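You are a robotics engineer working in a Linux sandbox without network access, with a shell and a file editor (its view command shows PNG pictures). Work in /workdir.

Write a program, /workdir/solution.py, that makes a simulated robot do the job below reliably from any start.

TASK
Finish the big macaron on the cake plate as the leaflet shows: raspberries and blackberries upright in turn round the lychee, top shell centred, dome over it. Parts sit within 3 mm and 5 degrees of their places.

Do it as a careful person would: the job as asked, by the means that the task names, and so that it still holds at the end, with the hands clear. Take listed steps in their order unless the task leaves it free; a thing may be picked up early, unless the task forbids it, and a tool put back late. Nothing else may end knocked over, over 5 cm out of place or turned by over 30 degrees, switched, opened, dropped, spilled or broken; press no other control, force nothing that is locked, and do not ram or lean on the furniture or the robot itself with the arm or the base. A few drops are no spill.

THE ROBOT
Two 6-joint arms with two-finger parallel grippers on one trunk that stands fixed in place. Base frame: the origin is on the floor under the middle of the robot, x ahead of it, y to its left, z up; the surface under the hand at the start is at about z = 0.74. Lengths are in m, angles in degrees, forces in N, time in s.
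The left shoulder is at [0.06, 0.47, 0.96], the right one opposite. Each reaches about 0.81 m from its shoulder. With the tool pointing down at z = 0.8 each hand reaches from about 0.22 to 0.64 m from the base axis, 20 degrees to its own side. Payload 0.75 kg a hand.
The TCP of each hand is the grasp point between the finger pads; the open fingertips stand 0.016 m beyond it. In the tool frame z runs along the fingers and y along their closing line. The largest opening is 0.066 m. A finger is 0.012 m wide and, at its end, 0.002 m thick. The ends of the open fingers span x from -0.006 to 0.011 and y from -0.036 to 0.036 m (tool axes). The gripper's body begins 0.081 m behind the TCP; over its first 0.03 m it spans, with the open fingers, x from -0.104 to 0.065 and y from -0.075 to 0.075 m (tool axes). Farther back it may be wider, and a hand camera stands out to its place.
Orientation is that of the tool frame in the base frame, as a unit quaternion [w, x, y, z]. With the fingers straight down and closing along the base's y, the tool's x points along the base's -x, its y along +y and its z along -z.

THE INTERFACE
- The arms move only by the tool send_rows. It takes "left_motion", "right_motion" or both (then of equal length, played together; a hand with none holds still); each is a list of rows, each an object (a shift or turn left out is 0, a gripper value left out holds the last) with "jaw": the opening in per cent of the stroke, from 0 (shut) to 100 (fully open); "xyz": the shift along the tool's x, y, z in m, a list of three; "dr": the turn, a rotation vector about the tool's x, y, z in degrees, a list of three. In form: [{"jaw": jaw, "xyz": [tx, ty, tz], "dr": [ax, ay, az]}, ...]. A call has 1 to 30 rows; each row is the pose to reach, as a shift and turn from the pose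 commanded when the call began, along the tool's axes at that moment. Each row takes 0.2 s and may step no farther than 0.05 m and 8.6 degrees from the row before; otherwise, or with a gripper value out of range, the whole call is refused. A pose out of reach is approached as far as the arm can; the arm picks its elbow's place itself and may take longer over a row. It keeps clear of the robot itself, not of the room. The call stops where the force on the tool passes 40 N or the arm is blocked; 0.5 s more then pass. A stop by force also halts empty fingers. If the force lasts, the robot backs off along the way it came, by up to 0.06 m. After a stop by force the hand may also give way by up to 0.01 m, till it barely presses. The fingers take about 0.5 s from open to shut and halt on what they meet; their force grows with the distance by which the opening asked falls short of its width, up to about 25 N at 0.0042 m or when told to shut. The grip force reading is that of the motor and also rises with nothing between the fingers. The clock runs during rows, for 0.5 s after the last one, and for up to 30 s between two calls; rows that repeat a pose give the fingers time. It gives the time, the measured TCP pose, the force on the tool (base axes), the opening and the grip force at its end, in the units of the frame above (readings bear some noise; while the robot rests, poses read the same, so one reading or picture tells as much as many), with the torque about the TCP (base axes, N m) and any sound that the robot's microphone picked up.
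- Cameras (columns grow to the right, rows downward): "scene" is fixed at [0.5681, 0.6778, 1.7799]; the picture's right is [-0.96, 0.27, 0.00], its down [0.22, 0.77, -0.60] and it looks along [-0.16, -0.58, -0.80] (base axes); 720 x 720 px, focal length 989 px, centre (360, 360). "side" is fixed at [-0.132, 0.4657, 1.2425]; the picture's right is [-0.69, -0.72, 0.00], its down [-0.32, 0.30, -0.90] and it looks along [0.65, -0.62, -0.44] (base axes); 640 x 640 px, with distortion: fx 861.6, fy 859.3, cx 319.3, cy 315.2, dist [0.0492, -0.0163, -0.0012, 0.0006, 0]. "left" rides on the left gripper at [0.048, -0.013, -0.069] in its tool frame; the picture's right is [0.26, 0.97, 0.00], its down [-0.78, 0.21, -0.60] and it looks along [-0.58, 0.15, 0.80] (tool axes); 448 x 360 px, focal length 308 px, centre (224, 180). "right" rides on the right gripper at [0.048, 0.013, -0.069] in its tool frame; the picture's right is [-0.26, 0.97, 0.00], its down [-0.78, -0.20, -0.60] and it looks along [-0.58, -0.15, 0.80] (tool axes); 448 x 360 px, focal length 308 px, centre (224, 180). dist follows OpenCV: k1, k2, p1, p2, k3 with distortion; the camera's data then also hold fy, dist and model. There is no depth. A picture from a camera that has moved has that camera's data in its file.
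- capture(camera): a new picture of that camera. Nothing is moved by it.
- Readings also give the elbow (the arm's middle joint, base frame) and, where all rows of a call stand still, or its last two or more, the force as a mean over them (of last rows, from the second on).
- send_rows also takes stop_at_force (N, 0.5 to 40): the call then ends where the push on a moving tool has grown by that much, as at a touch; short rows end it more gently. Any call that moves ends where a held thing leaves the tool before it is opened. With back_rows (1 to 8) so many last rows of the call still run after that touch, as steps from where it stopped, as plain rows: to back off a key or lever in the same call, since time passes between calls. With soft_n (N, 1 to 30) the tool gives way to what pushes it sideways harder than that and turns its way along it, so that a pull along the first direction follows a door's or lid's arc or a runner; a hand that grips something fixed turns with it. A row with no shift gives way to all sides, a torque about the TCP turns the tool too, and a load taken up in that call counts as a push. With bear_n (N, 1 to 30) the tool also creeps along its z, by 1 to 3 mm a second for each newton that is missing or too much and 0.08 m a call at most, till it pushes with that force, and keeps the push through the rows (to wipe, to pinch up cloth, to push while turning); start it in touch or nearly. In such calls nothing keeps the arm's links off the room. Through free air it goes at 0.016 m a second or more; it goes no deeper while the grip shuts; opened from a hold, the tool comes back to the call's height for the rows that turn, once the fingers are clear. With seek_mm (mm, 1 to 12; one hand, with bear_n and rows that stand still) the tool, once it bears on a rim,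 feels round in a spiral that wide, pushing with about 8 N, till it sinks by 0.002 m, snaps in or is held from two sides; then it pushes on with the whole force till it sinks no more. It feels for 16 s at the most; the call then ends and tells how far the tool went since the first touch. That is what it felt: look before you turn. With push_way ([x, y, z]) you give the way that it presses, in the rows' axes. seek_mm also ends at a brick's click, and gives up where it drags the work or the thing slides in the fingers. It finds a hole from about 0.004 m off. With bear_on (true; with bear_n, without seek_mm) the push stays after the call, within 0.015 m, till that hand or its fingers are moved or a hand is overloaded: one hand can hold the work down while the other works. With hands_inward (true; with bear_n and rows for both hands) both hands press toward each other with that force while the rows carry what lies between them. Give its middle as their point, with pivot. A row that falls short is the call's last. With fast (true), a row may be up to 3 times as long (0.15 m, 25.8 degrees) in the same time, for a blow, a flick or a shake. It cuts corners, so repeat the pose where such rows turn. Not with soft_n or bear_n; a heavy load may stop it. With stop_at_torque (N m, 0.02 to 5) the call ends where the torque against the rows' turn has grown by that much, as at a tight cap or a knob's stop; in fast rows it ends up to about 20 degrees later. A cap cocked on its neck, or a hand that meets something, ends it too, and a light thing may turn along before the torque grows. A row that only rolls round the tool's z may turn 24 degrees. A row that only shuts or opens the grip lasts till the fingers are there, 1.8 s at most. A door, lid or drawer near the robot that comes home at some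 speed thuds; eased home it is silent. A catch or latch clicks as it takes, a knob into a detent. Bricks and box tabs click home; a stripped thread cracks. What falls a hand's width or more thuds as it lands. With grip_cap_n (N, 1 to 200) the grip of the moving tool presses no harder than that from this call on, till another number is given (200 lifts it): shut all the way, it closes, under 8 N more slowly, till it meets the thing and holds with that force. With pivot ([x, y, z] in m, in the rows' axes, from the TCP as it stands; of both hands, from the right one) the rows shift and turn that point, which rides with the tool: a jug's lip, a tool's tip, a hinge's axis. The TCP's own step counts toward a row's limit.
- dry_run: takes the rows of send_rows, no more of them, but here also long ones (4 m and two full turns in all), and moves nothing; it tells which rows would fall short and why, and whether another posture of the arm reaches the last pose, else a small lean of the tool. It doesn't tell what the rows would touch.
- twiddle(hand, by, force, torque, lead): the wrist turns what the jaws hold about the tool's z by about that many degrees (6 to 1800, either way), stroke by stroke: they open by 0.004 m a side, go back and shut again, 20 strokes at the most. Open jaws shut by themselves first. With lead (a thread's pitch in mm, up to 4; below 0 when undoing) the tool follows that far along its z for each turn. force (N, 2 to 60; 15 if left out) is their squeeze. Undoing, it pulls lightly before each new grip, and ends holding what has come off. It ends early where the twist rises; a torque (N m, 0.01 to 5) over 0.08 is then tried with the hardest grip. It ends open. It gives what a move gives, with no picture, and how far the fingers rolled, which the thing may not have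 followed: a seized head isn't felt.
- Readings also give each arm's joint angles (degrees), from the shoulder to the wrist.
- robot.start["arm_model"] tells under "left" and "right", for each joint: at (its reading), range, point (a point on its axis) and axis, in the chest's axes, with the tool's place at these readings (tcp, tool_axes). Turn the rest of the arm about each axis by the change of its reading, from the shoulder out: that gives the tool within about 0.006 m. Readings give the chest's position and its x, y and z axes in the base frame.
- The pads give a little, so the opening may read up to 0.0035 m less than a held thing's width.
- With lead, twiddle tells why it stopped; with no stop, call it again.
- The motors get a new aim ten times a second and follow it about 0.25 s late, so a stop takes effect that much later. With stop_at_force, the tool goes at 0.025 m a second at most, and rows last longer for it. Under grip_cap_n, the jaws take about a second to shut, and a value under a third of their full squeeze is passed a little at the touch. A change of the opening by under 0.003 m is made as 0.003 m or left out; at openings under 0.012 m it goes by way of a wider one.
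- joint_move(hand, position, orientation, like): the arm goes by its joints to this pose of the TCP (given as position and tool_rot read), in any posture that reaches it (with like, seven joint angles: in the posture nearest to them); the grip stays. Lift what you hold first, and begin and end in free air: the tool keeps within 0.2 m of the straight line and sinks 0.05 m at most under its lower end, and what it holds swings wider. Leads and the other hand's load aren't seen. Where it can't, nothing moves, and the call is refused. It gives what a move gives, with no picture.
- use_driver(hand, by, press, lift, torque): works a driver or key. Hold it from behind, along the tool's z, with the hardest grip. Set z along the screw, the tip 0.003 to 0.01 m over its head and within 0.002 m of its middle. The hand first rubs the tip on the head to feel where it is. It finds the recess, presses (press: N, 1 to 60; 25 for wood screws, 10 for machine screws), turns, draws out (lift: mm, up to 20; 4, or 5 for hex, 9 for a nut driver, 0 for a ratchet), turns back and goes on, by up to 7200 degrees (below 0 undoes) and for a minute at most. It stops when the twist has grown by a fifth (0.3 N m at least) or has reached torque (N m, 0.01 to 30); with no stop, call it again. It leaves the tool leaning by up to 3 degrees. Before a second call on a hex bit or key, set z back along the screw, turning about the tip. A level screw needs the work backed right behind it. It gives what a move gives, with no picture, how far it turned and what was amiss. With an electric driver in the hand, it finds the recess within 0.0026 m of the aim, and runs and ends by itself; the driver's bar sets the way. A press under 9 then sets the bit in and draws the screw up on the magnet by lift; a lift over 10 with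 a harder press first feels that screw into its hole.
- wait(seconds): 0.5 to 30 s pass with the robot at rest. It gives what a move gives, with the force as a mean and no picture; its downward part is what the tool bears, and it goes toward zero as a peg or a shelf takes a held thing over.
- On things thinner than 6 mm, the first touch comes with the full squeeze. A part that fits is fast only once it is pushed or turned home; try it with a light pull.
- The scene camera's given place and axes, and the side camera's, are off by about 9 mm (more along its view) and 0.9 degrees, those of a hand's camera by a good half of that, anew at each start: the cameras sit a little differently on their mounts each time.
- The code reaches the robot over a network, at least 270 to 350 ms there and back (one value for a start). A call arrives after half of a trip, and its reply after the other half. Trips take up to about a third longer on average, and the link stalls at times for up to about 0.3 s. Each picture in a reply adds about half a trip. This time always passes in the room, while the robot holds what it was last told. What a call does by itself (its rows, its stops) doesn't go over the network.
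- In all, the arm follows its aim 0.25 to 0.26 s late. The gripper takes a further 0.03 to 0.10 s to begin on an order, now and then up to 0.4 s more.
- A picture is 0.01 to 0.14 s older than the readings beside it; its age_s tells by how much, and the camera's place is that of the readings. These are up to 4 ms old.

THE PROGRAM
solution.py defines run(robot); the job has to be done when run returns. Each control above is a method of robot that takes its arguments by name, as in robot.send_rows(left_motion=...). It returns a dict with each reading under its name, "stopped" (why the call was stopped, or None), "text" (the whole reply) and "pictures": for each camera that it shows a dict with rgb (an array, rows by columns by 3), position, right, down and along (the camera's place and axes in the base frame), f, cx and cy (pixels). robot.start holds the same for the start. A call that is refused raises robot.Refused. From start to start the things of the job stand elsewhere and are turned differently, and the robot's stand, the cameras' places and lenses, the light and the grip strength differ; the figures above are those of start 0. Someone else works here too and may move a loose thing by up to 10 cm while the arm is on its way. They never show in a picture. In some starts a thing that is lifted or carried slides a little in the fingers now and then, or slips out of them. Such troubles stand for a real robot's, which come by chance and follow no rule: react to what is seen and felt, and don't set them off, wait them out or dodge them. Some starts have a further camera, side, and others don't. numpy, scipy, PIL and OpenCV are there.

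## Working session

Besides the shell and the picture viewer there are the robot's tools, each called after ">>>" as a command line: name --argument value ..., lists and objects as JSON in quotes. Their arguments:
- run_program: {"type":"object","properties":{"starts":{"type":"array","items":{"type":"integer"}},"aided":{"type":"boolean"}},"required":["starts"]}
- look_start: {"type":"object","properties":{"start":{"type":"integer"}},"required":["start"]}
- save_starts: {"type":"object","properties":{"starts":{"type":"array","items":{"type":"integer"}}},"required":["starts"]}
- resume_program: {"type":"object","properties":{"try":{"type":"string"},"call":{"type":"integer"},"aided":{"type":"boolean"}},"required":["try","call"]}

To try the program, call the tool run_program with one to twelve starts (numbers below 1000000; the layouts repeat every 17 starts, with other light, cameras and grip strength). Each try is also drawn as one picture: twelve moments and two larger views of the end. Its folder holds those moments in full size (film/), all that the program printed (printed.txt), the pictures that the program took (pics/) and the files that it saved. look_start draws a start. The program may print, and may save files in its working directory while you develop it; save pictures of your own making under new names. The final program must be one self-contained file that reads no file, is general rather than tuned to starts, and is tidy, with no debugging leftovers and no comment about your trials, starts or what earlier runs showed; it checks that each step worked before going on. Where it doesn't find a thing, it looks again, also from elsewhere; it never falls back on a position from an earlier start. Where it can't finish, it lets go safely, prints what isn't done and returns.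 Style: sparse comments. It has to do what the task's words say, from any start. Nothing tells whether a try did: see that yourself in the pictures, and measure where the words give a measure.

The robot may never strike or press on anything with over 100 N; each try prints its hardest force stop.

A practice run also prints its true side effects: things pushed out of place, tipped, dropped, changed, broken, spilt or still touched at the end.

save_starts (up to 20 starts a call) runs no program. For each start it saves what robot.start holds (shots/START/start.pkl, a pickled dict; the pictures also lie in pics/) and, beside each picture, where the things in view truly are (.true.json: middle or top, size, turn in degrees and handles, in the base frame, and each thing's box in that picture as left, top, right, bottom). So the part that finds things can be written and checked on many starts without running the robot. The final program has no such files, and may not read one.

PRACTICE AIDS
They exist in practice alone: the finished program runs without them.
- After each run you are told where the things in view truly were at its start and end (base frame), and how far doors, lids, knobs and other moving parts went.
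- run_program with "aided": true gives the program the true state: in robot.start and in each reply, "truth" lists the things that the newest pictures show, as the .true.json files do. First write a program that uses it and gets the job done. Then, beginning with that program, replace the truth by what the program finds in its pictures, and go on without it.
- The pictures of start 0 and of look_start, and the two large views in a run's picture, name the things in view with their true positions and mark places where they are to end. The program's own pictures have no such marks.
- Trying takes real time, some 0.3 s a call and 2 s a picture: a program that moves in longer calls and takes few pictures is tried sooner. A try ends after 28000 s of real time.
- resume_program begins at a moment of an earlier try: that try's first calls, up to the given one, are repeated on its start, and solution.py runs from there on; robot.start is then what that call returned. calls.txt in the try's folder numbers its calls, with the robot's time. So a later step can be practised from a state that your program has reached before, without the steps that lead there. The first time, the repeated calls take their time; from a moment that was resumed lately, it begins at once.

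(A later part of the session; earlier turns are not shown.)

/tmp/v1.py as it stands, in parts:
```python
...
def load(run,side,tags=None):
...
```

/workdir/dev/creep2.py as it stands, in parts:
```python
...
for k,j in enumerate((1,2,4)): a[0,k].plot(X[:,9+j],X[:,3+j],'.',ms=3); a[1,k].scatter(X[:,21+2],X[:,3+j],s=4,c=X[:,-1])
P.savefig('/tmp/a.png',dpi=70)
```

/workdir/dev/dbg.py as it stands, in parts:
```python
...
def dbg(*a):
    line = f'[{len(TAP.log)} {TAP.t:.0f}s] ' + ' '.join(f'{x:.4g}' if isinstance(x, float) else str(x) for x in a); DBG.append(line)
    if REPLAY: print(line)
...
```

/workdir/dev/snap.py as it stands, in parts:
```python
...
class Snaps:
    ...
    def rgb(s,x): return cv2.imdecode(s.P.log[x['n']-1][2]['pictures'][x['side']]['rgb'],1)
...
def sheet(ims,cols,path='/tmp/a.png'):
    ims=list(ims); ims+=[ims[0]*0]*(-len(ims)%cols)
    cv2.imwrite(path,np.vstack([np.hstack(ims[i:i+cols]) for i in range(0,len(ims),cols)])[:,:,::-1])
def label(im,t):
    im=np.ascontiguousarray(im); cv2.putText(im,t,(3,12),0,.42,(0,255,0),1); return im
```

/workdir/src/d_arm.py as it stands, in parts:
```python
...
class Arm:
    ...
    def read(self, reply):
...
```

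>>> run_program --starts '[61,62,63,64,65,66,67,68,69,70]' --aided true

```text
start 61: the program ran to its end; ended at 836 s after 379 calls; force stops 0; side effects: none; picture: runs/020_start61/film.png
truly, at the start (base frame, m): cake plate middle [0.412, -0.122, 0.757], turned 10.0 degrees; raspberry middle [0.336, 0.154, 0.754], turned -93.0 degrees; blackberry middle [0.382, 0.05, 0.754], turned -43.0 degrees; raspberry middle [0.334, 0.103, 0.754], turned 7.0 degrees; blackberry middle [0.438, 0.149, 0.754], turned 57.0 degrees; raspberry middle [0.331, 0.052, 0.754], turned 107.0 degrees; blackberry middle [0.436, 0.098, 0.754], turned 157.0 degrees; raspberry middle [0.387, 0.152, 0.754], turned -153.0 degrees; blackberry middle [0.433, 0.047, 0.754], turned -103.0 degrees; peeled lychee middle [0.385, 0.101, 0.753], turned -93.0 degrees; rose topped shell middle [0.347, -0.348, 0.76], turned 71.0 degrees; cake dome middle [0.541, -0.34, 0.798], turned 98.0 degrees; fruit dish middle [0.385, 0.101, 0.745], turned -93.0 degrees; shell saucer middle [0.37, -0.308, 0.742], turned -115.0 degrees
truly, at the end (base frame, m): cake plate middle [0.412, -0.122, 0.757], turned 10.0 degrees; raspberry middle [0.393, -0.148, 0.78], turned -121.0 degrees; blackberry middle [0.416, -0.153, 0.78], turned -78.0 degrees; raspberry middle [0.43, -0.095, 0.78], turned -12.0 degrees; blackberry middle [0.38, -0.128, 0.78], turned 62.0 degrees; raspberry middle [0.438, -0.14, 0.78], turned 85.0 degrees; blackberry middle [0.444, -0.117, 0.78], turned -179.0 degrees; raspberry middle [0.386, -0.103, 0.78], turned -133.0 degrees; blackberry middle [0.406, -0.091, 0.78], turned -134.0 degrees; peeled lychee middle [0.411, -0.122, 0.779], turned -103.0 degrees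; rose topped shell middle [0.41, -0.121, 0.807], turned 73.0 degrees; cake dome middle [0.413, -0.122, 0.808], turned 112.0 degrees; shell saucer middle [0.37, -0.308, 0.742], turned -115.0 degrees; green macaron box middle [0.375, -0.655, 0.762], turned -2.0 degrees; pink macaron box middle [0.375, -0.738, 0.762], turned 1.0 degrees; address label middle [0.555, -0.7, 0.815], turned -90.0 degrees
The macaron is finished and under its dome.
[289 646s] TROUBLE forced drop top shell [ 0.3742 -0.2773  0.828 ]|[289 646s] TROUBLE dropped|[340 752s] TROUBLE forced drop dome [ 0.5286 -0.2922  0.9513]|[340 752s] TROUBLE dropped
calls 379 pics 141 time 835.9

start 62: the program ran to its end; ended at 1937 s after 773 calls; force stops 0; side effects: none; picture: runs/020_start62/film.png
truly, at the start (base frame, m): cake plate middle [0.418, -0.11, 0.757], turned -112.0 degrees; raspberry middle [0.378, 0.172, 0.754], turned -95.0 degrees; blackberry middle [0.42, 0.066, 0.754], turned -45.0 degrees; raspberry middle [0.373, 0.121, 0.754], turned 5.0 degrees; blackberry middle [0.48, 0.163, 0.754], turned 55.0 degrees; raspberry middle [0.369, 0.07, 0.754], turned 105.0 degrees; blackberry middle [0.475, 0.112, 0.754], turned 155.0 degrees; raspberry middle [0.429, 0.167, 0.754], turned -155.0 degrees; blackberry middle [0.47, 0.061, 0.754], turned -105.0 degrees; peeled lychee middle [0.424, 0.116, 0.753], turned -95.0 degrees; rose topped shell middle [0.374, -0.419, 0.759], turned 131.0 degrees; cake dome middle [0.568, -0.314, 0.798], turned -74.0 degrees; fruit dish middle [0.424, 0.116, 0.745], turned -95.0 degrees; shell saucer middle [0.355, -0.338, 0.742], turned -73.0 degrees
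truly, at the end (base frame, m): cake plate middle [0.418, -0.11, 0.757], turned -112.0 degrees; raspberry middle [0.431, -0.141, 0.78], turned -123.0 degrees; blackberry middle [0.448, -0.122, 0.78], turned -48.0 degrees; raspberry middle [0.448, -0.097, 0.78], turned -13.0 degrees; blackberry middle [0.406, -0.14, 0.78], turned -20.0 degrees; raspberry middle [0.389, -0.123, 0.78], turned 98.0 degrees; blackberry middle [0.43, -0.08, 0.78], turned 159.0 degrees; raspberry middle [0.406, -0.08, 0.78], turned 173.0 degrees; blackberry middle [0.39, -0.098, 0.78], turned -74.0 degrees; peeled lychee middle [0.417, -0.11, 0.779], turned -132.0 degrees; rose topped shell middle [0.418, -0.109, 0.807], turned 176.0 degrees; cake dome middle [0.352, -0.367, 0.802], turned -74.0 degrees; shell saucer middle [0.355, -0.338, 0.742], turned -73.0 degrees; green macaron box middle [0.375, -0.655, 0.762], turned -2.0 degrees; pink macaron box middle [0.375, -0.738, 0.762], turned 1.0 degrees; address label middle [0.555, -0.7, 0.815], turned -90.0 degrees
Not done: dome (not found: dome).
[300 656s] TROUBLE the lychee isn't where it was|[358 790s] TROUBLE forced drop top shell [ 0.355  -0.1013  0.8463]|[358 790s] TROUBLE dropped|[400 876s] TROUBLE unseated 9|[430 930s] TROUBLE forced drop dome [ 0.5648 -0.3073  0.9521]|[430 930s] TROUBLE dropped|[498 1124s] TROUBLE not found: dome|[566 1322s] TROUBLE not found: dome|[634 1524s] TROUBLE not found: dome|[702 1727s] TROUBLE not found: dome|[770 1928s] TROUBLE not found: dome
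calls 773 pics 289 time 1937.2

start 63: the program ran to its end; ended at 1082 s after 434 calls; force stops 0; side effects: none; picture: runs/020_start63/film.png
truly, at the start (base frame, m): cake plate middle [0.49, -0.023, 0.757], turned 89.0 degrees; raspberry middle [0.474, 0.262, 0.754], turned -85.0 degrees; blackberry middle [0.535, 0.165, 0.754], turned -35.0 degrees; raspberry middle [0.479, 0.211, 0.754], turned 15.0 degrees; blackberry middle [0.576, 0.271, 0.754], turned 65.0 degrees; raspberry middle [0.484, 0.16, 0.754], turned 115.0 degrees; blackberry middle [0.581, 0.22, 0.754], turned 165.0 degrees; raspberry middle [0.525, 0.266, 0.754], turned -145.0 degrees; blackberry middle [0.585, 0.169, 0.754], turned -95.0 degrees; peeled lychee middle [0.53, 0.216, 0.753], turned -85.0 degrees; rose topped shell middle [0.653, -0.058, 0.757], turned -178.0 degrees; cake dome middle [0.574, -0.253, 0.798], turned -7.0 degrees; shell saucer middle [0.42, -0.195, 0.742], turned -90.0 degrees; fruit dish middle [0.53, 0.216, 0.745], turned -85.0 degrees
truly, at the end (base frame, m): cake plate middle [0.49, -0.023, 0.757], turned 89.0 degrees; raspberry middle [0.512, -0.045, 0.78], turned -60.0 degrees; blackberry middle [0.522, -0.024, 0.78], turned -55.0 degrees; raspberry middle [0.467, -0.044, 0.78], turned 25.0 degrees; blackberry middle [0.49, -0.055, 0.78], turned 96.0 degrees; raspberry middle [0.469, 0.001, 0.78], turned 102.0 degrees; blackberry middle [0.492, 0.009, 0.78], turned -179.0 degrees; raspberry middle [0.513, 0.0, 0.78], turned -169.0 degrees; blackberry middle [0.459, -0.023, 0.78], turned -141.0 degrees; peeled lychee middle [0.49, -0.022, 0.779], turned -82.0 degrees; rose topped shell middle [0.49, -0.024, 0.807], turned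 -156.0 degrees; cake dome middle [0.491, -0.022, 0.808], turned 24.0 degrees; green macaron box middle [0.425, -0.555, 0.762], turned -2.0 degrees; pink macaron box middle [0.425, -0.638, 0.762], turned 1.0 degrees; address label middle [0.605, -0.6, 0.815], turned -90.0 degrees; shell saucer middle [0.42, -0.195, 0.742], turned -90.0 degrees
The macaron is finished and under its dome.
[338 856s] TROUBLE forced drop top shell [ 0.552  -0.0757  0.851 ]|[338 856s] TROUBLE dropped|[392 983s] TROUBLE the right arm stopped: stopped in row 12 (right hand): the held thing left the tool; the commanded pose is now the measured one
calls 434 pics 147 time 1081.6

start 64: the program ran to its end; ended at 1990 s after 726 calls; force stops 0; side effects: none; picture: runs/020_start64/film.png
truly, at the start (base frame, m): cake plate middle [0.45, -0.06, 0.757], turned -90.0 degrees; raspberry middle [0.444, 0.177, 0.754], turned -86.0 degrees; blackberry middle [0.501, 0.079, 0.754], turned -36.0 degrees; raspberry middle [0.447, 0.126, 0.754], turned 14.0 degrees; blackberry middle [0.546, 0.184, 0.754], turned 64.0 degrees; raspberry middle [0.45, 0.075, 0.754], turned 114.0 degrees; blackberry middle [0.549, 0.133, 0.754], turned 164.0 degrees; raspberry middle [0.495, 0.18, 0.754], turned -146.0 degrees; blackberry middle [0.552, 0.082, 0.754], turned -96.0 degrees; peeled lychee middle [0.498, 0.129, 0.753], turned -86.0 degrees; rose topped shell middle [0.405, -0.253, 0.76], turned -107.0 degrees; cake dome middle [0.638, -0.278, 0.798], turned -157.0 degrees; fruit dish middle [0.498, 0.129, 0.745], turned -86.0 degrees; shell saucer middle [0.376, -0.248, 0.742], turned -93.0 degrees
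truly, at the end (base frame, m): cake plate middle [0.43, -0.032, 0.757], turned -99.0 degrees; raspberry middle [0.451, -0.059, 0.78], turned -72.0 degrees; blackberry middle [0.4, -0.028, 0.78], turned -77.0 degrees; raspberry middle [0.405, -0.052, 0.78], turned 10.0 degrees; blackberry middle [0.434, -0.002, 0.781], turned 73.0 degrees; raspberry middle [0.411, -0.007, 0.78], turned 103.0 degrees; blackberry middle [0.425, -0.063, 0.78], turned 172.0 degrees; raspberry middle [0.455, -0.013, 0.78], turned -154.0 degrees; blackberry middle [0.462, -0.039, 0.78], turned -128.0 degrees; peeled lychee middle [0.429, -0.032, 0.779], turned -104.0 degrees; rose topped shell middle [0.446, -0.05, 0.807], turned -110.0 degrees; cake dome middle [0.454, -0.074, 0.819], turned -145.0 degrees; green macaron box middle [0.425, -0.605, 0.762], turned -2.0 degrees; shell saucer middle [0.376, -0.248, 0.742], turned -93.0 degrees; pink macaron box middle [0.425, -0.688, 0.762], turned 1.0 degrees; address label middle [0.605, -0.65, 0.815], turned -90.0 degrees
Not done: raspberry, blackberry, lychee, top shell, dome (not found: top shell, raspberry).
[272 622s] TROUBLE forced drop top shell [ 0.407  -0.2354  0.8352]|[272 622s] TROUBLE dropped|[322 730s] TROUBLE forced drop dome [ 0.479  -0.0918  0.9595]|[322 730s] TROUBLE dropped|[351 806s] TROUBLE unseated 9|[377 883s] TROUBLE unseated 3|[377 883s] TROUBLE unseated 1|[377 883s] TROUBLE unseated 5|[377 883s] TROUBLE unseated 7|[377 883s] TROUBLE unseated 4|[377 883s] TROUBLE unseated 2|[377 883s] TROUBLE unseated 0|[377 883s] TROUBLE unseated 6|[377 883s] TROUBLE unseated 8|[403 987s] TROUBLE not found: top shell, raspberry|[483 1226s] TROUBLE not found: top shell, raspberry|[563 1478s] TR
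calls 726 pics 281 time 1989.9

start 65: the program ran to its end; ended at 1187 s after 493 calls; force stops 0; side effects: none; picture: runs/020_start65/film.png
truly, at the start (base frame, m): cake plate middle [0.416, 0.042, 0.757], turned -29.0 degrees; raspberry middle [0.41, 0.322, 0.754], turned -97.0 degrees; blackberry middle [0.448, 0.214, 0.754], turned -47.0 degrees; raspberry middle [0.404, 0.271, 0.754], turned 3.0 degrees; blackberry middle [0.511, 0.309, 0.754], turned 53.0 degrees; raspberry middle [0.397, 0.221, 0.754], turned 103.0 degrees; blackberry middle [0.505, 0.258, 0.754], turned 153.0 degrees; raspberry middle [0.461, 0.315, 0.754], turned -157.0 degrees; blackberry middle [0.498, 0.208, 0.754], turned -107.0 degrees; peeled lychee middle [0.454, 0.265, 0.753], turned -97.0 degrees; rose topped shell middle [0.388, -0.235, 0.759], turned 178.0 degrees; cake dome middle [0.565, -0.26, 0.798], turned -1.0 degrees; shell saucer middle [0.393, -0.162, 0.742], turned -113.0 degrees; fruit dish middle [0.454, 0.265, 0.745], turned -97.0 degrees
truly, at the end (base frame, m): cake plate middle [0.416, 0.042, 0.757], turned -29.0 degrees; raspberry middle [0.389, 0.057, 0.78], turned -126.0 degrees; blackberry middle [0.384, 0.034, 0.78], turned -70.0 degrees; raspberry middle [0.431, 0.07, 0.78], turned -14.0 degrees; blackberry middle [0.447, 0.05, 0.78], turned 13.0 degrees; raspberry middle [0.401, 0.014, 0.78], turned 86.0 degrees; blackberry middle [0.407, 0.073, 0.78], turned 177.0 degrees; raspberry middle [0.443, 0.026, 0.78], turned 177.0 degrees; blackberry middle [0.425, 0.011, 0.78], turned -73.0 degrees; peeled lychee middle [0.415, 0.042, 0.779], turned -137.0 degrees; rose topped shell middle [0.336, 0.001, 0.773], turned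 -177.0 degrees; cake dome middle [0.565, -0.26, 0.798], turned -1.0 degrees; green macaron box middle [0.375, -0.505, 0.762], turned -2.0 degrees; pink macaron box middle [0.375, -0.588, 0.762], turned 1.0 degrees; address label middle [0.555, -0.55, 0.815], turned -90.0 degrees; fruit dish middle [0.454, 0.265, 0.745], turned -97.0 degrees
Not done: top shell, dome (not found: top shell).
[221 482s] TROUBLE the lychee isn't where it was|[276 610s] TROUBLE forced drop top shell [0.3753 0.0259 0.8468]|[276 610s] TROUBLE dropped|[300 667s] TROUBLE the top shell isn't where it was|[363 840s] TROUBLE not found: top shell|[385 893s] TROUBLE the top shell isn't where it was|[427 1001s] TROUBLE the top shell isn't where it was|[490 1176s] TROUBLE not found: top shell
calls 493 pics 196 time 1186.8

start 66: the program ran to its end; ended at 2262 s after 851 calls; force stops 0; side effects: none; picture: runs/020_start66/film.png
truly, at the start (base frame, m): cake plate middle [0.549, -0.144, 0.757], turned 156.0 degrees; raspberry middle [0.376, 0.163, 0.754], turned -104.0 degrees; blackberry middle [0.4, 0.052, 0.754], turned -54.0 degrees; raspberry middle [0.363, 0.114, 0.754], turned -4.0 degrees; blackberry middle [0.475, 0.138, 0.754], turned 46.0 degrees; raspberry middle [0.351, 0.064, 0.754], turned 96.0 degrees; blackberry middle [0.462, 0.089, 0.754], turned 146.0 degrees; raspberry middle [0.425, 0.151, 0.754], turned -164.0 degrees; blackberry middle [0.45, 0.039, 0.754], turned -114.0 degrees; peeled lychee middle [0.413, 0.101, 0.753], turned -104.0 degrees; rose topped shell middle [0.37, -0.437, 0.757], turned -154.0 degrees; cake dome middle [0.544, -0.363, 0.798], turned 112.0 degrees; fruit dish middle [0.413, 0.101, 0.745], turned -104.0 degrees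; shell saucer middle [0.37, -0.295, 0.742], turned -90.0 degrees
truly, at the end (base frame, m): cake plate middle [0.595, -0.077, 0.757], turned 109.0 degrees; raspberry middle [0.582, -0.105, 0.78], turned 161.0 degrees; blackberry middle [0.586, -0.047, 0.78], turned -102.0 degrees; raspberry middle [0.609, -0.049, 0.78], turned -74.0 degrees; blackberry middle [0.566, -0.087, 0.78], turned -131.0 degrees; raspberry middle [0.567, -0.061, 0.78], turned 21.0 degrees; blackberry middle [0.624, -0.067, 0.78], turned 8.0 degrees; raspberry middle [0.623, -0.091, 0.78], turned 130.0 degrees; blackberry middle [0.605, -0.107, 0.78], turned -166.0 degrees; peeled lychee middle [0.594, -0.075, 0.779], turned 171.0 degrees; rose topped shell middle [0.6, -0.082, 0.807], turned 141.0 degrees; cake dome middle [0.612, -0.088, 0.813], turned 15.0 degrees; shell saucer middle [0.37, -0.295, 0.742], turned -90.0 degrees; green macaron box middle [0.375, -0.655, 0.762], turned -2.0 degrees; pink macaron box middle [0.375, -0.738, 0.762], turned 1.0 degrees; address label middle [0.555, -0.7, 0.815], turned -90.0 degrees
Not done: raspberry, blackberry, top shell, dome (not found: top shell, raspberry).
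[236 531s] TROUBLE the blackberry isn't where it was|[376 871s] TROUBLE forced drop top shell [ 0.4937 -0.1223  0.8751]|[376 871s] TROUBLE dropped|[432 996s] TROUBLE forced drop dome [ 0.5521 -0.1942  0.9552]|[432 996s] TROUBLE dropped|[520 1253s] TROUBLE not found: dome|[551 1342s] TROUBLE unseated 9|[608 1535s] TROUBLE unseated 5|[608 1535s] TROUBLE unseated 3|[608 1535s] TROUBLE unseated 7|[608 1535s] TROUBLE unseated 1|[608 1535s] TROUBLE unseated 4|[608 1535s] TROUBLE unseated 0|[608 1535s] TROUBLE unseated 6|[608 1535s] TROUBLE unseated 2|[608 1535s] TROUBLE not found: top shell, raspber
calls 851 pics 317 time 2262.1

start 67: the program ran to its end; ended at 2591 s after 951 calls; force stops 0; side effects: bm top broken; picture: runs/020_start67/film.png
truly, at the start (base frame, m): cake plate middle [0.496, -0.071, 0.757], turned 105.0 degrees; raspberry middle [0.347, 0.189, 0.754], turned -78.0 degrees; blackberry middle [0.417, 0.1, 0.754], turned -28.0 degrees; raspberry middle [0.357, 0.14, 0.754], turned 22.0 degrees; blackberry middle [0.447, 0.21, 0.754], turned 72.0 degrees; raspberry middle [0.367, 0.09, 0.754], turned 122.0 degrees; blackberry middle [0.457, 0.16, 0.754], turned 172.0 degrees; raspberry middle [0.397, 0.2, 0.754], turned -138.0 degrees; blackberry middle [0.467, 0.11, 0.754], turned -88.0 degrees; peeled lychee middle [0.407, 0.15, 0.753], turned -78.0 degrees; rose topped shell middle [0.278, -0.093, 0.76], turned -2.0 degrees; cake dome middle [0.409, -0.331, 0.798], turned -175.0 degrees; shell saucer middle [0.319, -0.152, 0.742], turned -93.0 degrees; fruit dish middle [0.407, 0.15, 0.745], turned -78.0 degrees; leaflet middle [0.752, -0.049, 0.873], turned -82.0 degrees
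truly, at the end (base frame, m): cake plate middle [0.496, -0.071, 0.757], turned 105.0 degrees; raspberry middle [0.523, -0.084, 0.78], turned -118.0 degrees; blackberry middle [0.489, -0.038, 0.78], turned -63.0 degrees; raspberry middle [0.512, -0.042, 0.78], turned 1.0 degrees; blackberry middle [0.528, -0.062, 0.78], turned 78.0 degrees; raspberry middle [0.48, -0.097, 0.78], turned 102.0 degrees; blackberry middle [0.504, -0.098, 0.78], turned -157.0 degrees; raspberry middle [0.47, -0.059, 0.781], turned -121.0 degrees; blackberry middle [0.464, -0.079, 0.78], turned -93.0 degrees; peeled lychee middle [0.496, -0.068, 0.779], turned -87.0 degrees; rose topped shell middle [0.441, 0.012, 0.763], turned 4.0 degrees; cake dome middle [0.416, -0.087, 0.819], turned -121.0 degrees; green macaron box middle [0.325, -0.555, 0.762], turned -2.0 degrees; address label middle [0.505, -0.6, 0.815], turned -90.0 degrees; pink macaron box middle [0.325, -0.638, 0.762], turned 1.0 degrees; label feeder middle [0.531, -0.6, 0.777], turned -90.0 degrees
Not done: raspberry, blackberry, top shell, dome (not found: raspberry).
[191 434s] TROUBLE the blackberry wasn't caught|[401 906s] TROUBLE forced drop top shell [ 0.4437 -0.055   0.8461]|[401 906s] TROUBLE dropped|[449 1019s] TROUBLE unseated 9|[477 1085s] TROUBLE unseated 9|[508 1153s] TROUBLE forced drop dome [ 0.496  -0.1583  0.958 ]|[508 1153s] TROUBLE dropped|[539 1235s] TROUBLE unseated 9|[568 1332s] TROUBLE unseated 5|[568 1332s] TROUBLE unseated 3|[568 1332s] TROUBLE unseated 7|[568 1332s] TROUBLE unseated 6|[591 1420s] TROUBLE not found: dome, raspberry|[623 1515s] TROUBLE unseated 7|[652 1612s] TROUBLE unseated 7|[681 1717s] TROUBLE unseated 7|[681 1717s
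calls 951 pics 340 time 2591.0

start 68: the program ran to its end; ended at 2108 s after 839 calls; force stops 0; side effects: none; picture: runs/020_start68/film.png
truly, at the start (base frame, m): cake plate middle [0.492, -0.088, 0.757], turned -110.0 degrees; raspberry middle [0.369, 0.204, 0.754], turned -97.0 degrees; blackberry middle [0.407, 0.096, 0.754], turned -47.0 degrees; raspberry middle [0.363, 0.153, 0.754], turned 3.0 degrees; blackberry middle [0.47, 0.19, 0.754], turned 53.0 degrees; raspberry middle [0.356, 0.102, 0.754], turned 103.0 degrees; blackberry middle [0.464, 0.14, 0.754], turned 153.0 degrees; raspberry middle [0.42, 0.197, 0.754], turned -157.0 degrees; blackberry middle [0.457, 0.089, 0.754], turned -107.0 degrees; peeled lychee middle [0.413, 0.146, 0.753], turned -97.0 degrees; rose topped shell middle [0.315, -0.266, 0.76], turned 172.0 degrees; cake dome middle [0.506, -0.333, 0.798], turned 84.0 degrees; shell saucer middle [0.301, -0.236, 0.742], turned -91.0 degrees; fruit dish middle [0.413, 0.146, 0.745], turned -97.0 degrees; leaflet middle [0.724, -0.082, 0.873], turned -93.0 degrees
truly, at the end (base frame, m): cake plate middle [0.491, -0.088, 0.757], turned -110.0 degrees; raspberry middle [0.505, -0.119, 0.78], turned -131.0 degrees; blackberry middle [0.521, -0.1, 0.78], turned -55.0 degrees; raspberry middle [0.521, -0.075, 0.78], turned 3.0 degrees; blackberry middle [0.479, -0.118, 0.78], turned -19.0 degrees; raspberry middle [0.461, -0.103, 0.78], turned 82.0 degrees; blackberry middle [0.502, -0.06, 0.78], turned -165.0 degrees; raspberry middle [0.477, -0.059, 0.78], turned -135.0 degrees; blackberry middle [0.46, -0.078, 0.78], turned -93.0 degrees; peeled lychee middle [0.491, -0.087, 0.779], turned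 -122.0 degrees; rose topped shell middle [0.489, -0.096, 0.807], turned -165.0 degrees; cake dome middle [0.479, -0.104, 0.813], turned 105.0 degrees; green macaron box middle [0.325, -0.605, 0.762], turned -2.0 degrees; address label middle [0.505, -0.65, 0.815], turned -90.0 degrees; shell saucer middle [0.301, -0.236, 0.742], turned -91.0 degrees; pink macaron box middle [0.325, -0.688, 0.762], turned 1.0 degrees
Not done: top shell, dome (not found: top shell).
[202 468s] TROUBLE the blackberry wasn't caught|[384 883s] TROUBLE forced drop top shell [ 0.3203 -0.2572  0.8231]|[384 883s] TROUBLE dropped|[440 1006s] TROUBLE forced drop dome [ 0.49   -0.0948  0.9595]|[440 1006s] TROUBLE dropped|[523 1227s] TROUBLE not found: dome|[606 1456s] TROUBLE not found: dome|[690 1687s] TROUBLE not found: dome|[719 1758s] TROUBLE unseated 9|[768 1906s] TROUBLE not found: top shell|[836 2099s] TROUBLE not found: top shell
calls 839 pics 307 time 2107.4

start 69: the program ran to its end; ended at 938 s after 404 calls; force stops 0; side effects: none; picture: runs/020_start69/film.png
truly, at the start (base frame, m): cake plate middle [0.452, -0.041, 0.757], turned -90.0 degrees; raspberry middle [0.401, 0.207, 0.754], turned -89.0 degrees; blackberry middle [0.454, 0.106, 0.754], turned -39.0 degrees; raspberry middle [0.402, 0.156, 0.754], turned 11.0 degrees; blackberry middle [0.503, 0.209, 0.754], turned 61.0 degrees; raspberry middle [0.403, 0.105, 0.754], turned 111.0 degrees; blackberry middle [0.504, 0.158, 0.754], turned 161.0 degrees; raspberry middle [0.452, 0.208, 0.754], turned -149.0 degrees; blackberry middle [0.505, 0.107, 0.754], turned -99.0 degrees; peeled lychee middle [0.453, 0.157, 0.753], turned -89.0 degrees; rose topped shell middle [0.287, -0.062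, 0.757], turned -119.0 degrees; cake dome middle [0.534, -0.301, 0.798], turned 50.0 degrees; fruit dish middle [0.453, 0.157, 0.745], turned -89.0 degrees; shell saucer middle [0.32, -0.245, 0.742], turned -90.0 degrees
truly, at the end (base frame, m): cake plate middle [0.452, -0.042, 0.757], turned -90.0 degrees; raspberry middle [0.475, -0.065, 0.78], turned -146.0 degrees; blackberry middle [0.485, -0.043, 0.78], turned -79.0 degrees; raspberry middle [0.43, -0.064, 0.78], turned -43.0 degrees; blackberry middle [0.451, -0.073, 0.78], turned 31.0 degrees; raspberry middle [0.43, -0.021, 0.78], turned 106.0 degrees; blackberry middle [0.419, -0.042, 0.78], turned 117.0 degrees; raspberry middle [0.476, -0.019, 0.78], turned -177.0 degrees; blackberry middle [0.451, -0.011, 0.78], turned -74.0 degrees; peeled lychee middle [0.453, -0.042, 0.779], turned -102.0 degrees; rose topped shell middle [0.451, -0.043, 0.807], turned -150.0 degrees; cake dome middle [0.451, -0.041, 0.808], turned 81.0 degrees; green macaron box middle [0.325, -0.605, 0.762], turned -2.0 degrees; address label middle [0.505, -0.65, 0.815], turned -90.0 degrees; shell saucer middle [0.32, -0.245, 0.742], turned -90.0 degrees; pink macaron box middle [0.325, -0.688, 0.762], turned 1.0 degrees
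The macaron is finished and under its dome.
[113 271s] TROUBLE the raspberry isn't where it was|[303 708s] TROUBLE forced drop top shell [ 0.2848 -0.0605  0.8158]|[303 708s] TROUBLE dropped|[358 832s] TROUBLE forced drop dome [ 0.4552 -0.0597  0.956 ]|[358 832s] TROUBLE dropped
calls 404 pics 140 time 937.5

start 70: the program ran to its end; ended at 2186 s after 805 calls; force stops 0; side effects: none; picture: runs/020_start70/film.png
truly, at the start (base frame, m): cake plate middle [0.406, -0.114, 0.757], turned 44.0 degrees; raspberry middle [0.429, 0.171, 0.754], turned -93.0 degrees; blackberry middle [0.475, 0.066, 0.754], turned -43.0 degrees; raspberry middle [0.427, 0.12, 0.754], turned 7.0 degrees; blackberry middle [0.531, 0.165, 0.754], turned 57.0 degrees; raspberry middle [0.424, 0.069, 0.754], turned 107.0 degrees; blackberry middle [0.529, 0.114, 0.754], turned 157.0 degrees; raspberry middle [0.48, 0.168, 0.754], turned -153.0 degrees; blackberry middle [0.526, 0.063, 0.754], turned -103.0 degrees; peeled lychee middle [0.478, 0.117, 0.753], turned -93.0 degrees; rose topped shell middle [0.436, -0.397, 0.759], turned 104.0 degrees; cake dome middle [0.691, -0.363, 0.798], turned -52.0 degrees; fruit dish middle [0.478, 0.117, 0.745], turned -93.0 degrees; shell saucer middle [0.461, -0.325, 0.742], turned -103.0 degrees
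truly, at the end (base frame, m): cake plate middle [0.406, -0.114, 0.757], turned 44.0 degrees; raspberry middle [0.383, -0.137, 0.78], turned -79.0 degrees; blackberry middle [0.437, -0.114, 0.78], turned -23.0 degrees; raspberry middle [0.428, -0.137, 0.78], turned 27.0 degrees; blackberry middle [0.404, -0.145, 0.78], turned 1.0 degrees; raspberry middle [0.429, -0.093, 0.78], turned 96.0 degrees; blackberry middle [0.407, -0.083, 0.78], turned 178.0 degrees; raspberry middle [0.384, -0.092, 0.78], turned -177.0 degrees; blackberry middle [0.374, -0.113, 0.78], turned -148.0 degrees; peeled lychee middle [0.404, -0.114, 0.779], turned -77.0 degrees; rose topped shell middle [0.398, -0.121, 0.807], turned 154.0 degrees; cake dome middle [0.404, -0.114, 0.808], turned -14.0 degrees; shell saucer middle [0.461, -0.325, 0.742], turned -103.0 degrees; green macaron box middle [0.375, -0.655, 0.762], turned -2.0 degrees; pink macaron box middle [0.375, -0.738, 0.762], turned 1.0 degrees; address label middle [0.555, -0.7, 0.815], turned -90.0 degrees
Not done: raspberry, blackberry, lychee, top shell, dome (not found: top shell, raspberry).
[233 554s] TROUBLE the blackberry isn't where it was|[349 826s] TROUBLE forced drop top shell [ 0.4335 -0.2908  0.8194]|[349 826s] TROUBLE dropped|[398 930s] TROUBLE forced drop dome [ 0.3957 -0.1217  0.9588]|[398 930s] TROUBLE dropped|[427 1003s] TROUBLE unseated 9|[482 1167s] TROUBLE not found: top shell, dome|[536 1313s] TROUBLE unseated 1|[536 1313s] TROUBLE unseated 3|[536 1313s] TROUBLE unseated 7|[536 1313s] TROUBLE unseated 5|[536 1313s] TROUBLE unseated 0|[536 1313s] TROUBLE unseated 4|[536 1313s] TROUBLE unseated 2|[536 1313s] TROUBLE unseated 6|[536 1313s] TROUBLE unseated 8|[562 14
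calls 805 pics 304 time 2185.6
```

```bash
cd /workdir; python3 - <<'E'
import glob,cv2,numpy as np
ims=[]
for s in (62,64,65,66,67,68,70,63):
    f=sorted(glob.glob(f'runs/020_start{s}/film/*.png'))[-1]; im=cv2.imread(f); print(im.shape)
    im=cv2.resize(im,(720,720))[250:680,130:560].copy(); cv2.putText(im,str(s),(5,25),0,.8,(0,255,0),2); ims.append(im)
cv2.imwrite('/tmp/a.png',np.vstack([np.hstack(ims[:4]),np.hstack(ims[4:])]))
E
cat dev/show.py; python3 - <<'E'
import pickle,numpy as np
np.set_printoptions(precision=3,suppress=True)
for s in (61,62,63,64,65,66,67,68,69,70):
    L=pickle.load(open(f'/workdir/runs/020_start{s}/log.pkl','rb'))
    D=open(f'/workdir/runs/020_start{s}/dbg.txt').read().split('\n')
    for l in D:
        if 'forced drop' in l or 'left the tool' in l:
            n=int(l[1:].split()[0]); out={}
            for nm,kw,r in L['log'][n+3:n+22]:
                if isinstance(r,dict) and r.get('truth'):
                    for t in r['truth']:
                        if t['name'] in('cake dome','rose topped shell','cake plate'): out[t['name']]=(np.array(t['centre']),t['tilt'],t['foot_top_z'])
            P=out['cake plate'][0]
            print(s,n,l[-45:],'| dome',(out['cake dome'][0]-P)*1e3,out['cake dome'][1],'shell',(out['rose topped shell'][0]-P)*1e3,out['rose topped shell'][1])
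E
```

```text
(400, 640, 3)
(400, 640, 3)
(400, 640, 3)
(400, 640, 3)
(400, 640, 3)
(400, 640, 3)
(400, 640, 3)
(400, 640, 3)
exec(open('/workdir/dev/snap.py').read())
run=sys.argv[1]; S=Snaps(run); ims=[]
for n in map(int,sys.argv[2:]):
    x=S.by[min(S.by,key=lambda m:abs(m-n))]; im=S.rgb(x).copy(); v=S.view(x); T=S.table(x)
    for t in T.loose:
        for u in v.project(v.contour(t.points(),24)[0]): cv2.circle(im,tuple(int(c) for c in np.clip(u,-999,999).round()),1,(0,255,255),-1)
    ims.append(label(im,f"{x['n']} {x['tag']} {x['side']}"))
sheet(ims,3)
61 289 rced drop top shell [ 0.3742 -0.2773  0.828 ] | dome [ 129. -218.   41.] 0 shell [ -45. -157.    3.] 0
61 340 LE forced drop dome [ 0.5286 -0.2922  0.9513] | dome [ 111. -171.   41.] 0 shell [-2.  1. 50.] 0
62 358 rced drop top shell [ 0.355  -0.1013  0.8463] | dome [ 150. -204.   41.] 0 shell [-97.   9.   8.] 12
62 430 LE forced drop dome [ 0.5648 -0.3073  0.9521] | dome [ -66. -257.   45.] 180 shell [ 0.  1. 50.] 0
63 338 rced drop top shell [ 0.552  -0.0757  0.851 ] | dome [  84. -230.   41.] 0 shell [  56. -104.    5.] 7
63 392 l; the commanded pose is now the measured one | dome [  72. -161.   41.] 0 shell [ 0. -1. 50.] 0
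64 272 rced drop top shell [ 0.407  -0.2354  0.8352] | dome [ 188. -218.   41.] 0 shell [ -53. -174.    3.] 0
64 322 LE forced drop dome [ 0.479  -0.0918  0.9595] | dome [ 32. -35.  62.] 24 shell [ 13. -17.  50.] 0
65 276  forced drop top shell [0.3753 0.0259 0.8468] | dome [ 149. -302.   41.] 0 shell [-80. -41.  16.] 24
66 376 rced drop top shell [ 0.4937 -0.1223  0.8751] | dome [  -5. -219.   41.] 0 shell [-117.   40.    0.] 0
66 432 LE forced drop dome [ 0.5521 -0.1942  0.9552] | dome [  5. -48.  62.] 24 shell [  2. -19.  50.] 0
67 401 rced drop top shell [ 0.4437 -0.055   0.8461] | dome [ -87. -260.   41.] 0 shell [-91.  27.   9.] 13
67 508 LE forced drop dome [ 0.496  -0.1583  0.958 ] | dome [-15. -92.  67.] 32 shell [-2.  5. 50.] 0
68 384 rced drop top shell [ 0.3203 -0.2572  0.8231] | dome [  14. -245.   41.] 0 shell [-174. -173.    3.] 0
68 440 LE forced drop dome [ 0.49   -0.0948  0.9595] | dome [ -6. -18.  56.] 5 shell [-2. -7. 50.] 0
69 303 rced drop top shell [ 0.2848 -0.0605  0.8158] | dome [  82. -260.   41.] 0 shell [-165.  -20.    0.] 0
69 358 LE forced drop dome [ 0.4552 -0.0597  0.956 ] | dome [ 1.  1. 51.] 0 shell [-1. -1. 50.] 0
70 349 rced drop top shell [ 0.4335 -0.2908  0.8194] | dome [ 285. -249.   41.] 0 shell [  25. -178.    3.] 0
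70 398 LE forced drop dome [ 0.3957 -0.1217  0.9588] | dome [-11. -14.  56.] 4 shell [-7. -8. 50.] 0
```

View /tmp/a.png

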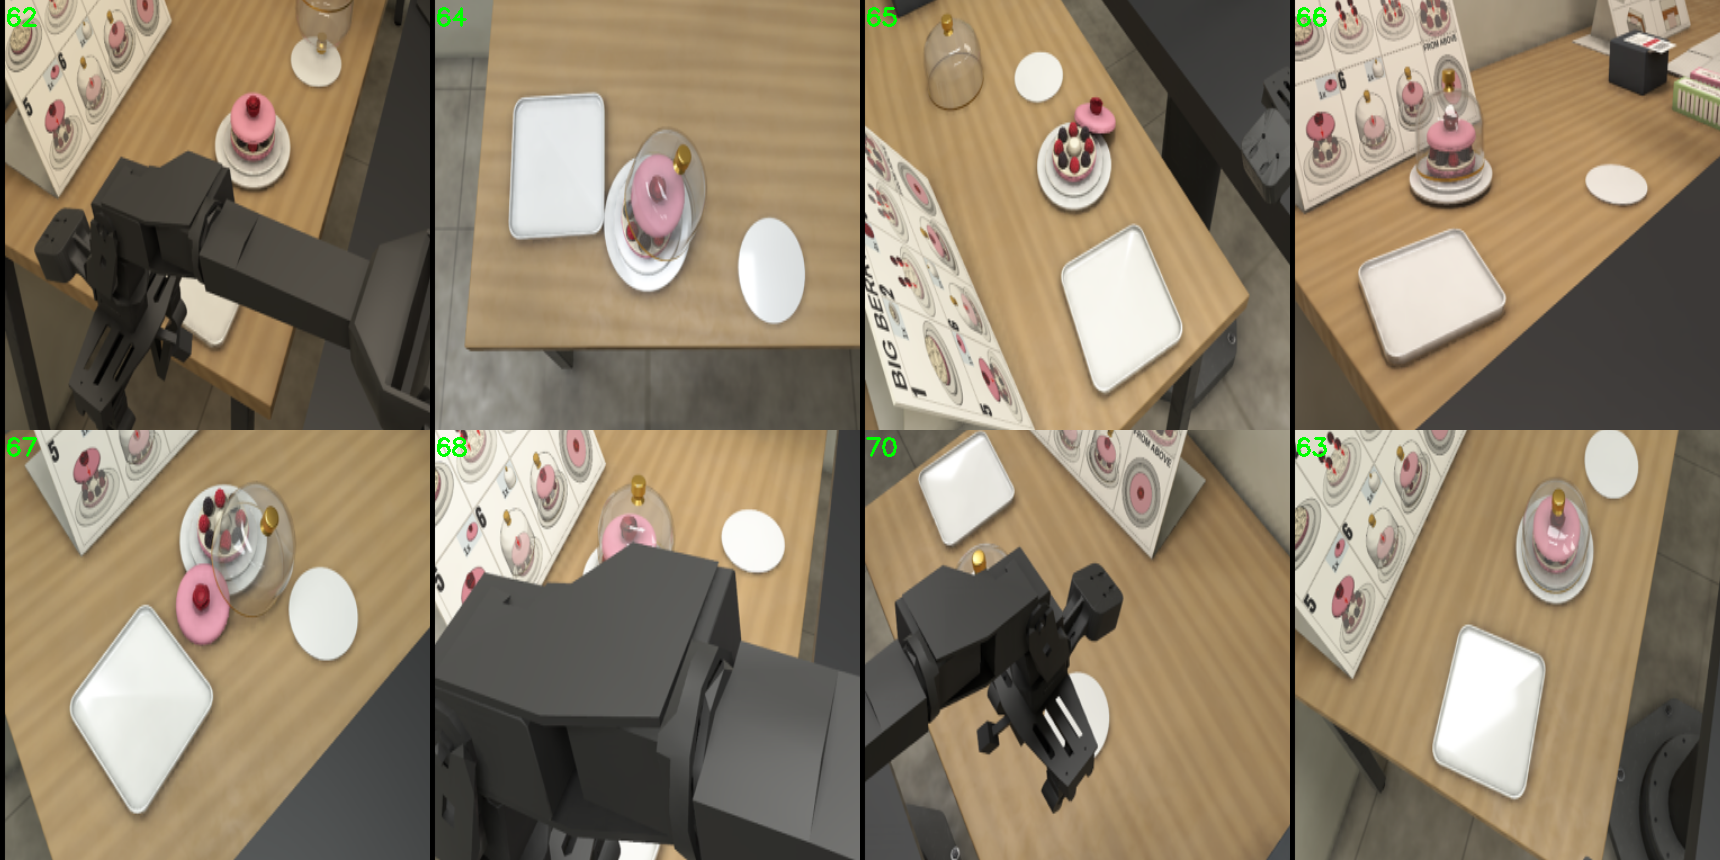

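```bash
cd /workdir; for s in 64 66 68; do echo == $s; awk -F'[][ ]' -v a=$(grep 'forced drop dome' runs/020_start$s/dbg.txt | sed -E 's/^\[([0-9]+).*/\1/') '$2>=a && $2<=a+40' runs/020_start$s/dbg.txt | grep -v leaflet | cut -c1-170 | head -14; done; python3 - <<'E'
exec(open('/workdir/dev/snap.py').read())
for run,a in (('020_start64',322),('020_start66',432),('020_start68',440),('020_start67',508),('020_start65',276)):
    S=Snaps(run); print(run,[(x['n'],x['tag'][:6],x['side'][0]) for x in S.snaps if a<x['n']<a+36])
E
```

```text
== 64
[322 730s] TROUBLE forced drop dome [ 0.479  -0.0918  0.9595]
[322 730s] TROUBLE dropped
[340 766s] map [('rasp', [429, -43, 771]), ('rasp', [475, -45, 771]), ('rasp', [429, -89, 771]), ('rasp', [475, -90, 771]), ('blac', [421, -67, 771]), ('blac', [453, -37,
[343 776s] map [('rasp', [429, -43, 771]), ('rasp', [475, -45, 771]), ('rasp', [429, -89, 771]), ('rasp', [475, -90, 771]), ('blac', [421, -67, 771]), ('blac', [453, -37,
[346 791s]  plate [0.3785 0.7139 0.2277] 1.306 0.375 0.55
[348 795s]  plate [0.3303 0.3527 1.3078] 0.5152 0.4125 0.5758
[348 795s]  outline top shell None -1.15 1 0.07143 None
[351 806s]  plate [  1.0909 -11.9884   2.2947] -1.75 0.525 0.119
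[351 806s] TROUBLE unseated 9
[351 806s]  outline top shell None 3.991 1 0.0625 None
[351 806s]  outline top shell [-2.0271  6.1849 -0.5935] -0.5784 1 0.5536 0.6697
[351 806s]  outline dome None 1.465 0.4792 0.2174 None
[351 806s] TRUTH rasp 2.4 t0 z770; blac 2.6 t0 z770; rasp 1.5 t0 z770; blac 2.8 t7 z769; rasp 2.3 t1 z768; blac 0.7 t0 z770; rasp 0.9 t0 z770; blac 2.0 t0 z770; peel 1.0 
== 66
[432 996s] TROUBLE forced drop dome [ 0.5521 -0.1942  0.9552]
[432 996s] TROUBLE dropped
[450 1031s] map [('rasp', [518, -156, 770]), ('rasp', [537, -115, 770]), ('rasp', [561, -176, 770]), ('rasp', [579, -134, 770]), ('blac', [520, -132, 770]), ('blac', [579
[453 1041s] map [('rasp', [518, -156, 770]), ('rasp', [537, -115, 770]), ('rasp', [561, -176, 770]), ('rasp', [579, -134, 770]), ('blac', [520, -132, 770]), ('blac', [579
[457 1058s]  plate [-0.7803  0.496  -1.0808] 0.3571 0.4313 0.4058
[459 1062s]  plate [0.0564 1.2971 0.1176] -0.9063 0.4313 0.3478
[462 1076s]  plate [ 3.524  -3.9422  0.1153] -1.932 0.425 0.2941
== 68
[440 1006s] TROUBLE forced drop dome [ 0.49   -0.0948  0.9595]
[440 1006s] TROUBLE dropped
[458 1043s] map [('rasp', [462, -99, 770]), ('rasp', [477, -55, 770]), ('rasp', [521, -70, 770]), ('rasp', [506, -116, 770]), ('blac', [522, -96, 770]), ('blac', [460, -7
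[461 1053s] map [('rasp', [462, -99, 770]), ('rasp', [477, -55, 770]), ('rasp', [521, -70, 770]), ('rasp', [506, -116, 770]), ('blac', [522, -96, 770]), ('blac', [460, -7
[465 1069s]  plate [ 1.3856  0.0765 -0.9296] 0.1899 0.4062 0.4462
[467 1072s]  plate [ 8.4537 -3.0097 -1.6728] -0.6276 0.5188 0.2169
[469 1075s]  plate [ 9.6285 -8.4167  2.7134] 1.119 0.5375 0.2674
020_start64 [(327, 'sweep', 'l'), (329, 'sweep', 'l'), (331, 'sweep', 'l'), (334, 'sweep', 'r'), (336, 'sweep', 'r'), (338, 'sweep', 'r'), (340, 'sweep', 'r'), (343, 'look_f', 'l'), (346, 'look_f', 'r'), (348, 'look_f', 'r'), (351, 'look_f', 'r'), (354, 'sweep', 'l'), (356, 'sweep', 'l')]
020_start66 [(437, 'sweep', 'l'), (439, 'sweep', 'l'), (441, 'sweep', 'l'), (444, 'sweep', 'r'), (446, 'sweep', 'r'), (448, 'sweep', 'r'), (450, 'sweep', 'r'), (453, 'look_f', 'l'), (457, 'look_f', 'r'), (459, 'look_f', 'r'), (462, 'look_f', 'r'), (465, 'sweep', 'l'), (467, 'sweep', 'l')]
020_start68 [(445, 'sweep', 'l'), (447, 'sweep', 'l'), (449, 'sweep', 'l'), (452, 'sweep', 'r'), (454, 'sweep', 'r'), (456, 'sweep', 'r'), (458, 'sweep', 'r'), (461, 'look_f', 'l'), (465, 'look_f', 'r'), (467, 'look_f', 'r'), (469, 'look_f', 'r'), (472, 'sweep', 'l'), (474, 'sweep', 'l')]
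020_start67 [(513, 'sweep', 'l'), (515, 'sweep', 'l'), (517, 'sweep', 'l'), (520, 'sweep', 'r'), (522, 'sweep', 'r'), (524, 'sweep', 'r'), (526, 'sweep', 'r'), (529, 'look_f', 'l'), (533, 'look_f', 'r'), (535, 'look_f', 'r'), (539, 'look_f', 'r'), (542, 'sweep', 'l')]
020_start65 [(282, 'sweep', 'l'), (284, 'sweep', 'l'), (286, 'sweep', 'l'), (289, 'sweep', 'r'), (291, 'sweep', 'r'), (293, 'sweep', 'r'), (295, 'sweep', 'r'), (298, 'look_f', 'l'), (300, 'pick', 'l'), (304, 'sweep', 'l'), (306, 'sweep', 'l'), (308, 'sweep', 'l'), (311, 'sweep', 'r')]
```

```bash
cd /workdir; cat > dev/multi.py <<'E'
exec(open('/workdir/dev/snap.py').read())
ims=[]
for a in sys.argv[1:]:
    run,ns=a.split(':'); r,s=run.split('_'); S=Snaps(f'{r}_start{s}')
    for n in map(int,ns.split(',')):
        x=S.by[min(S.by,key=lambda m:abs(m-n))]; ims.append(label(S.rgb(x).copy(),f"{s} {x['n']} {x['tag']} {x['side']}"))
sheet(ims,4)
E
python3 dev/multi.py 020_64:334,336,346,348 020_66:446,457 020_68:454,465 020_67:522,533 020_65:298,300
```

```text
(no output)
```

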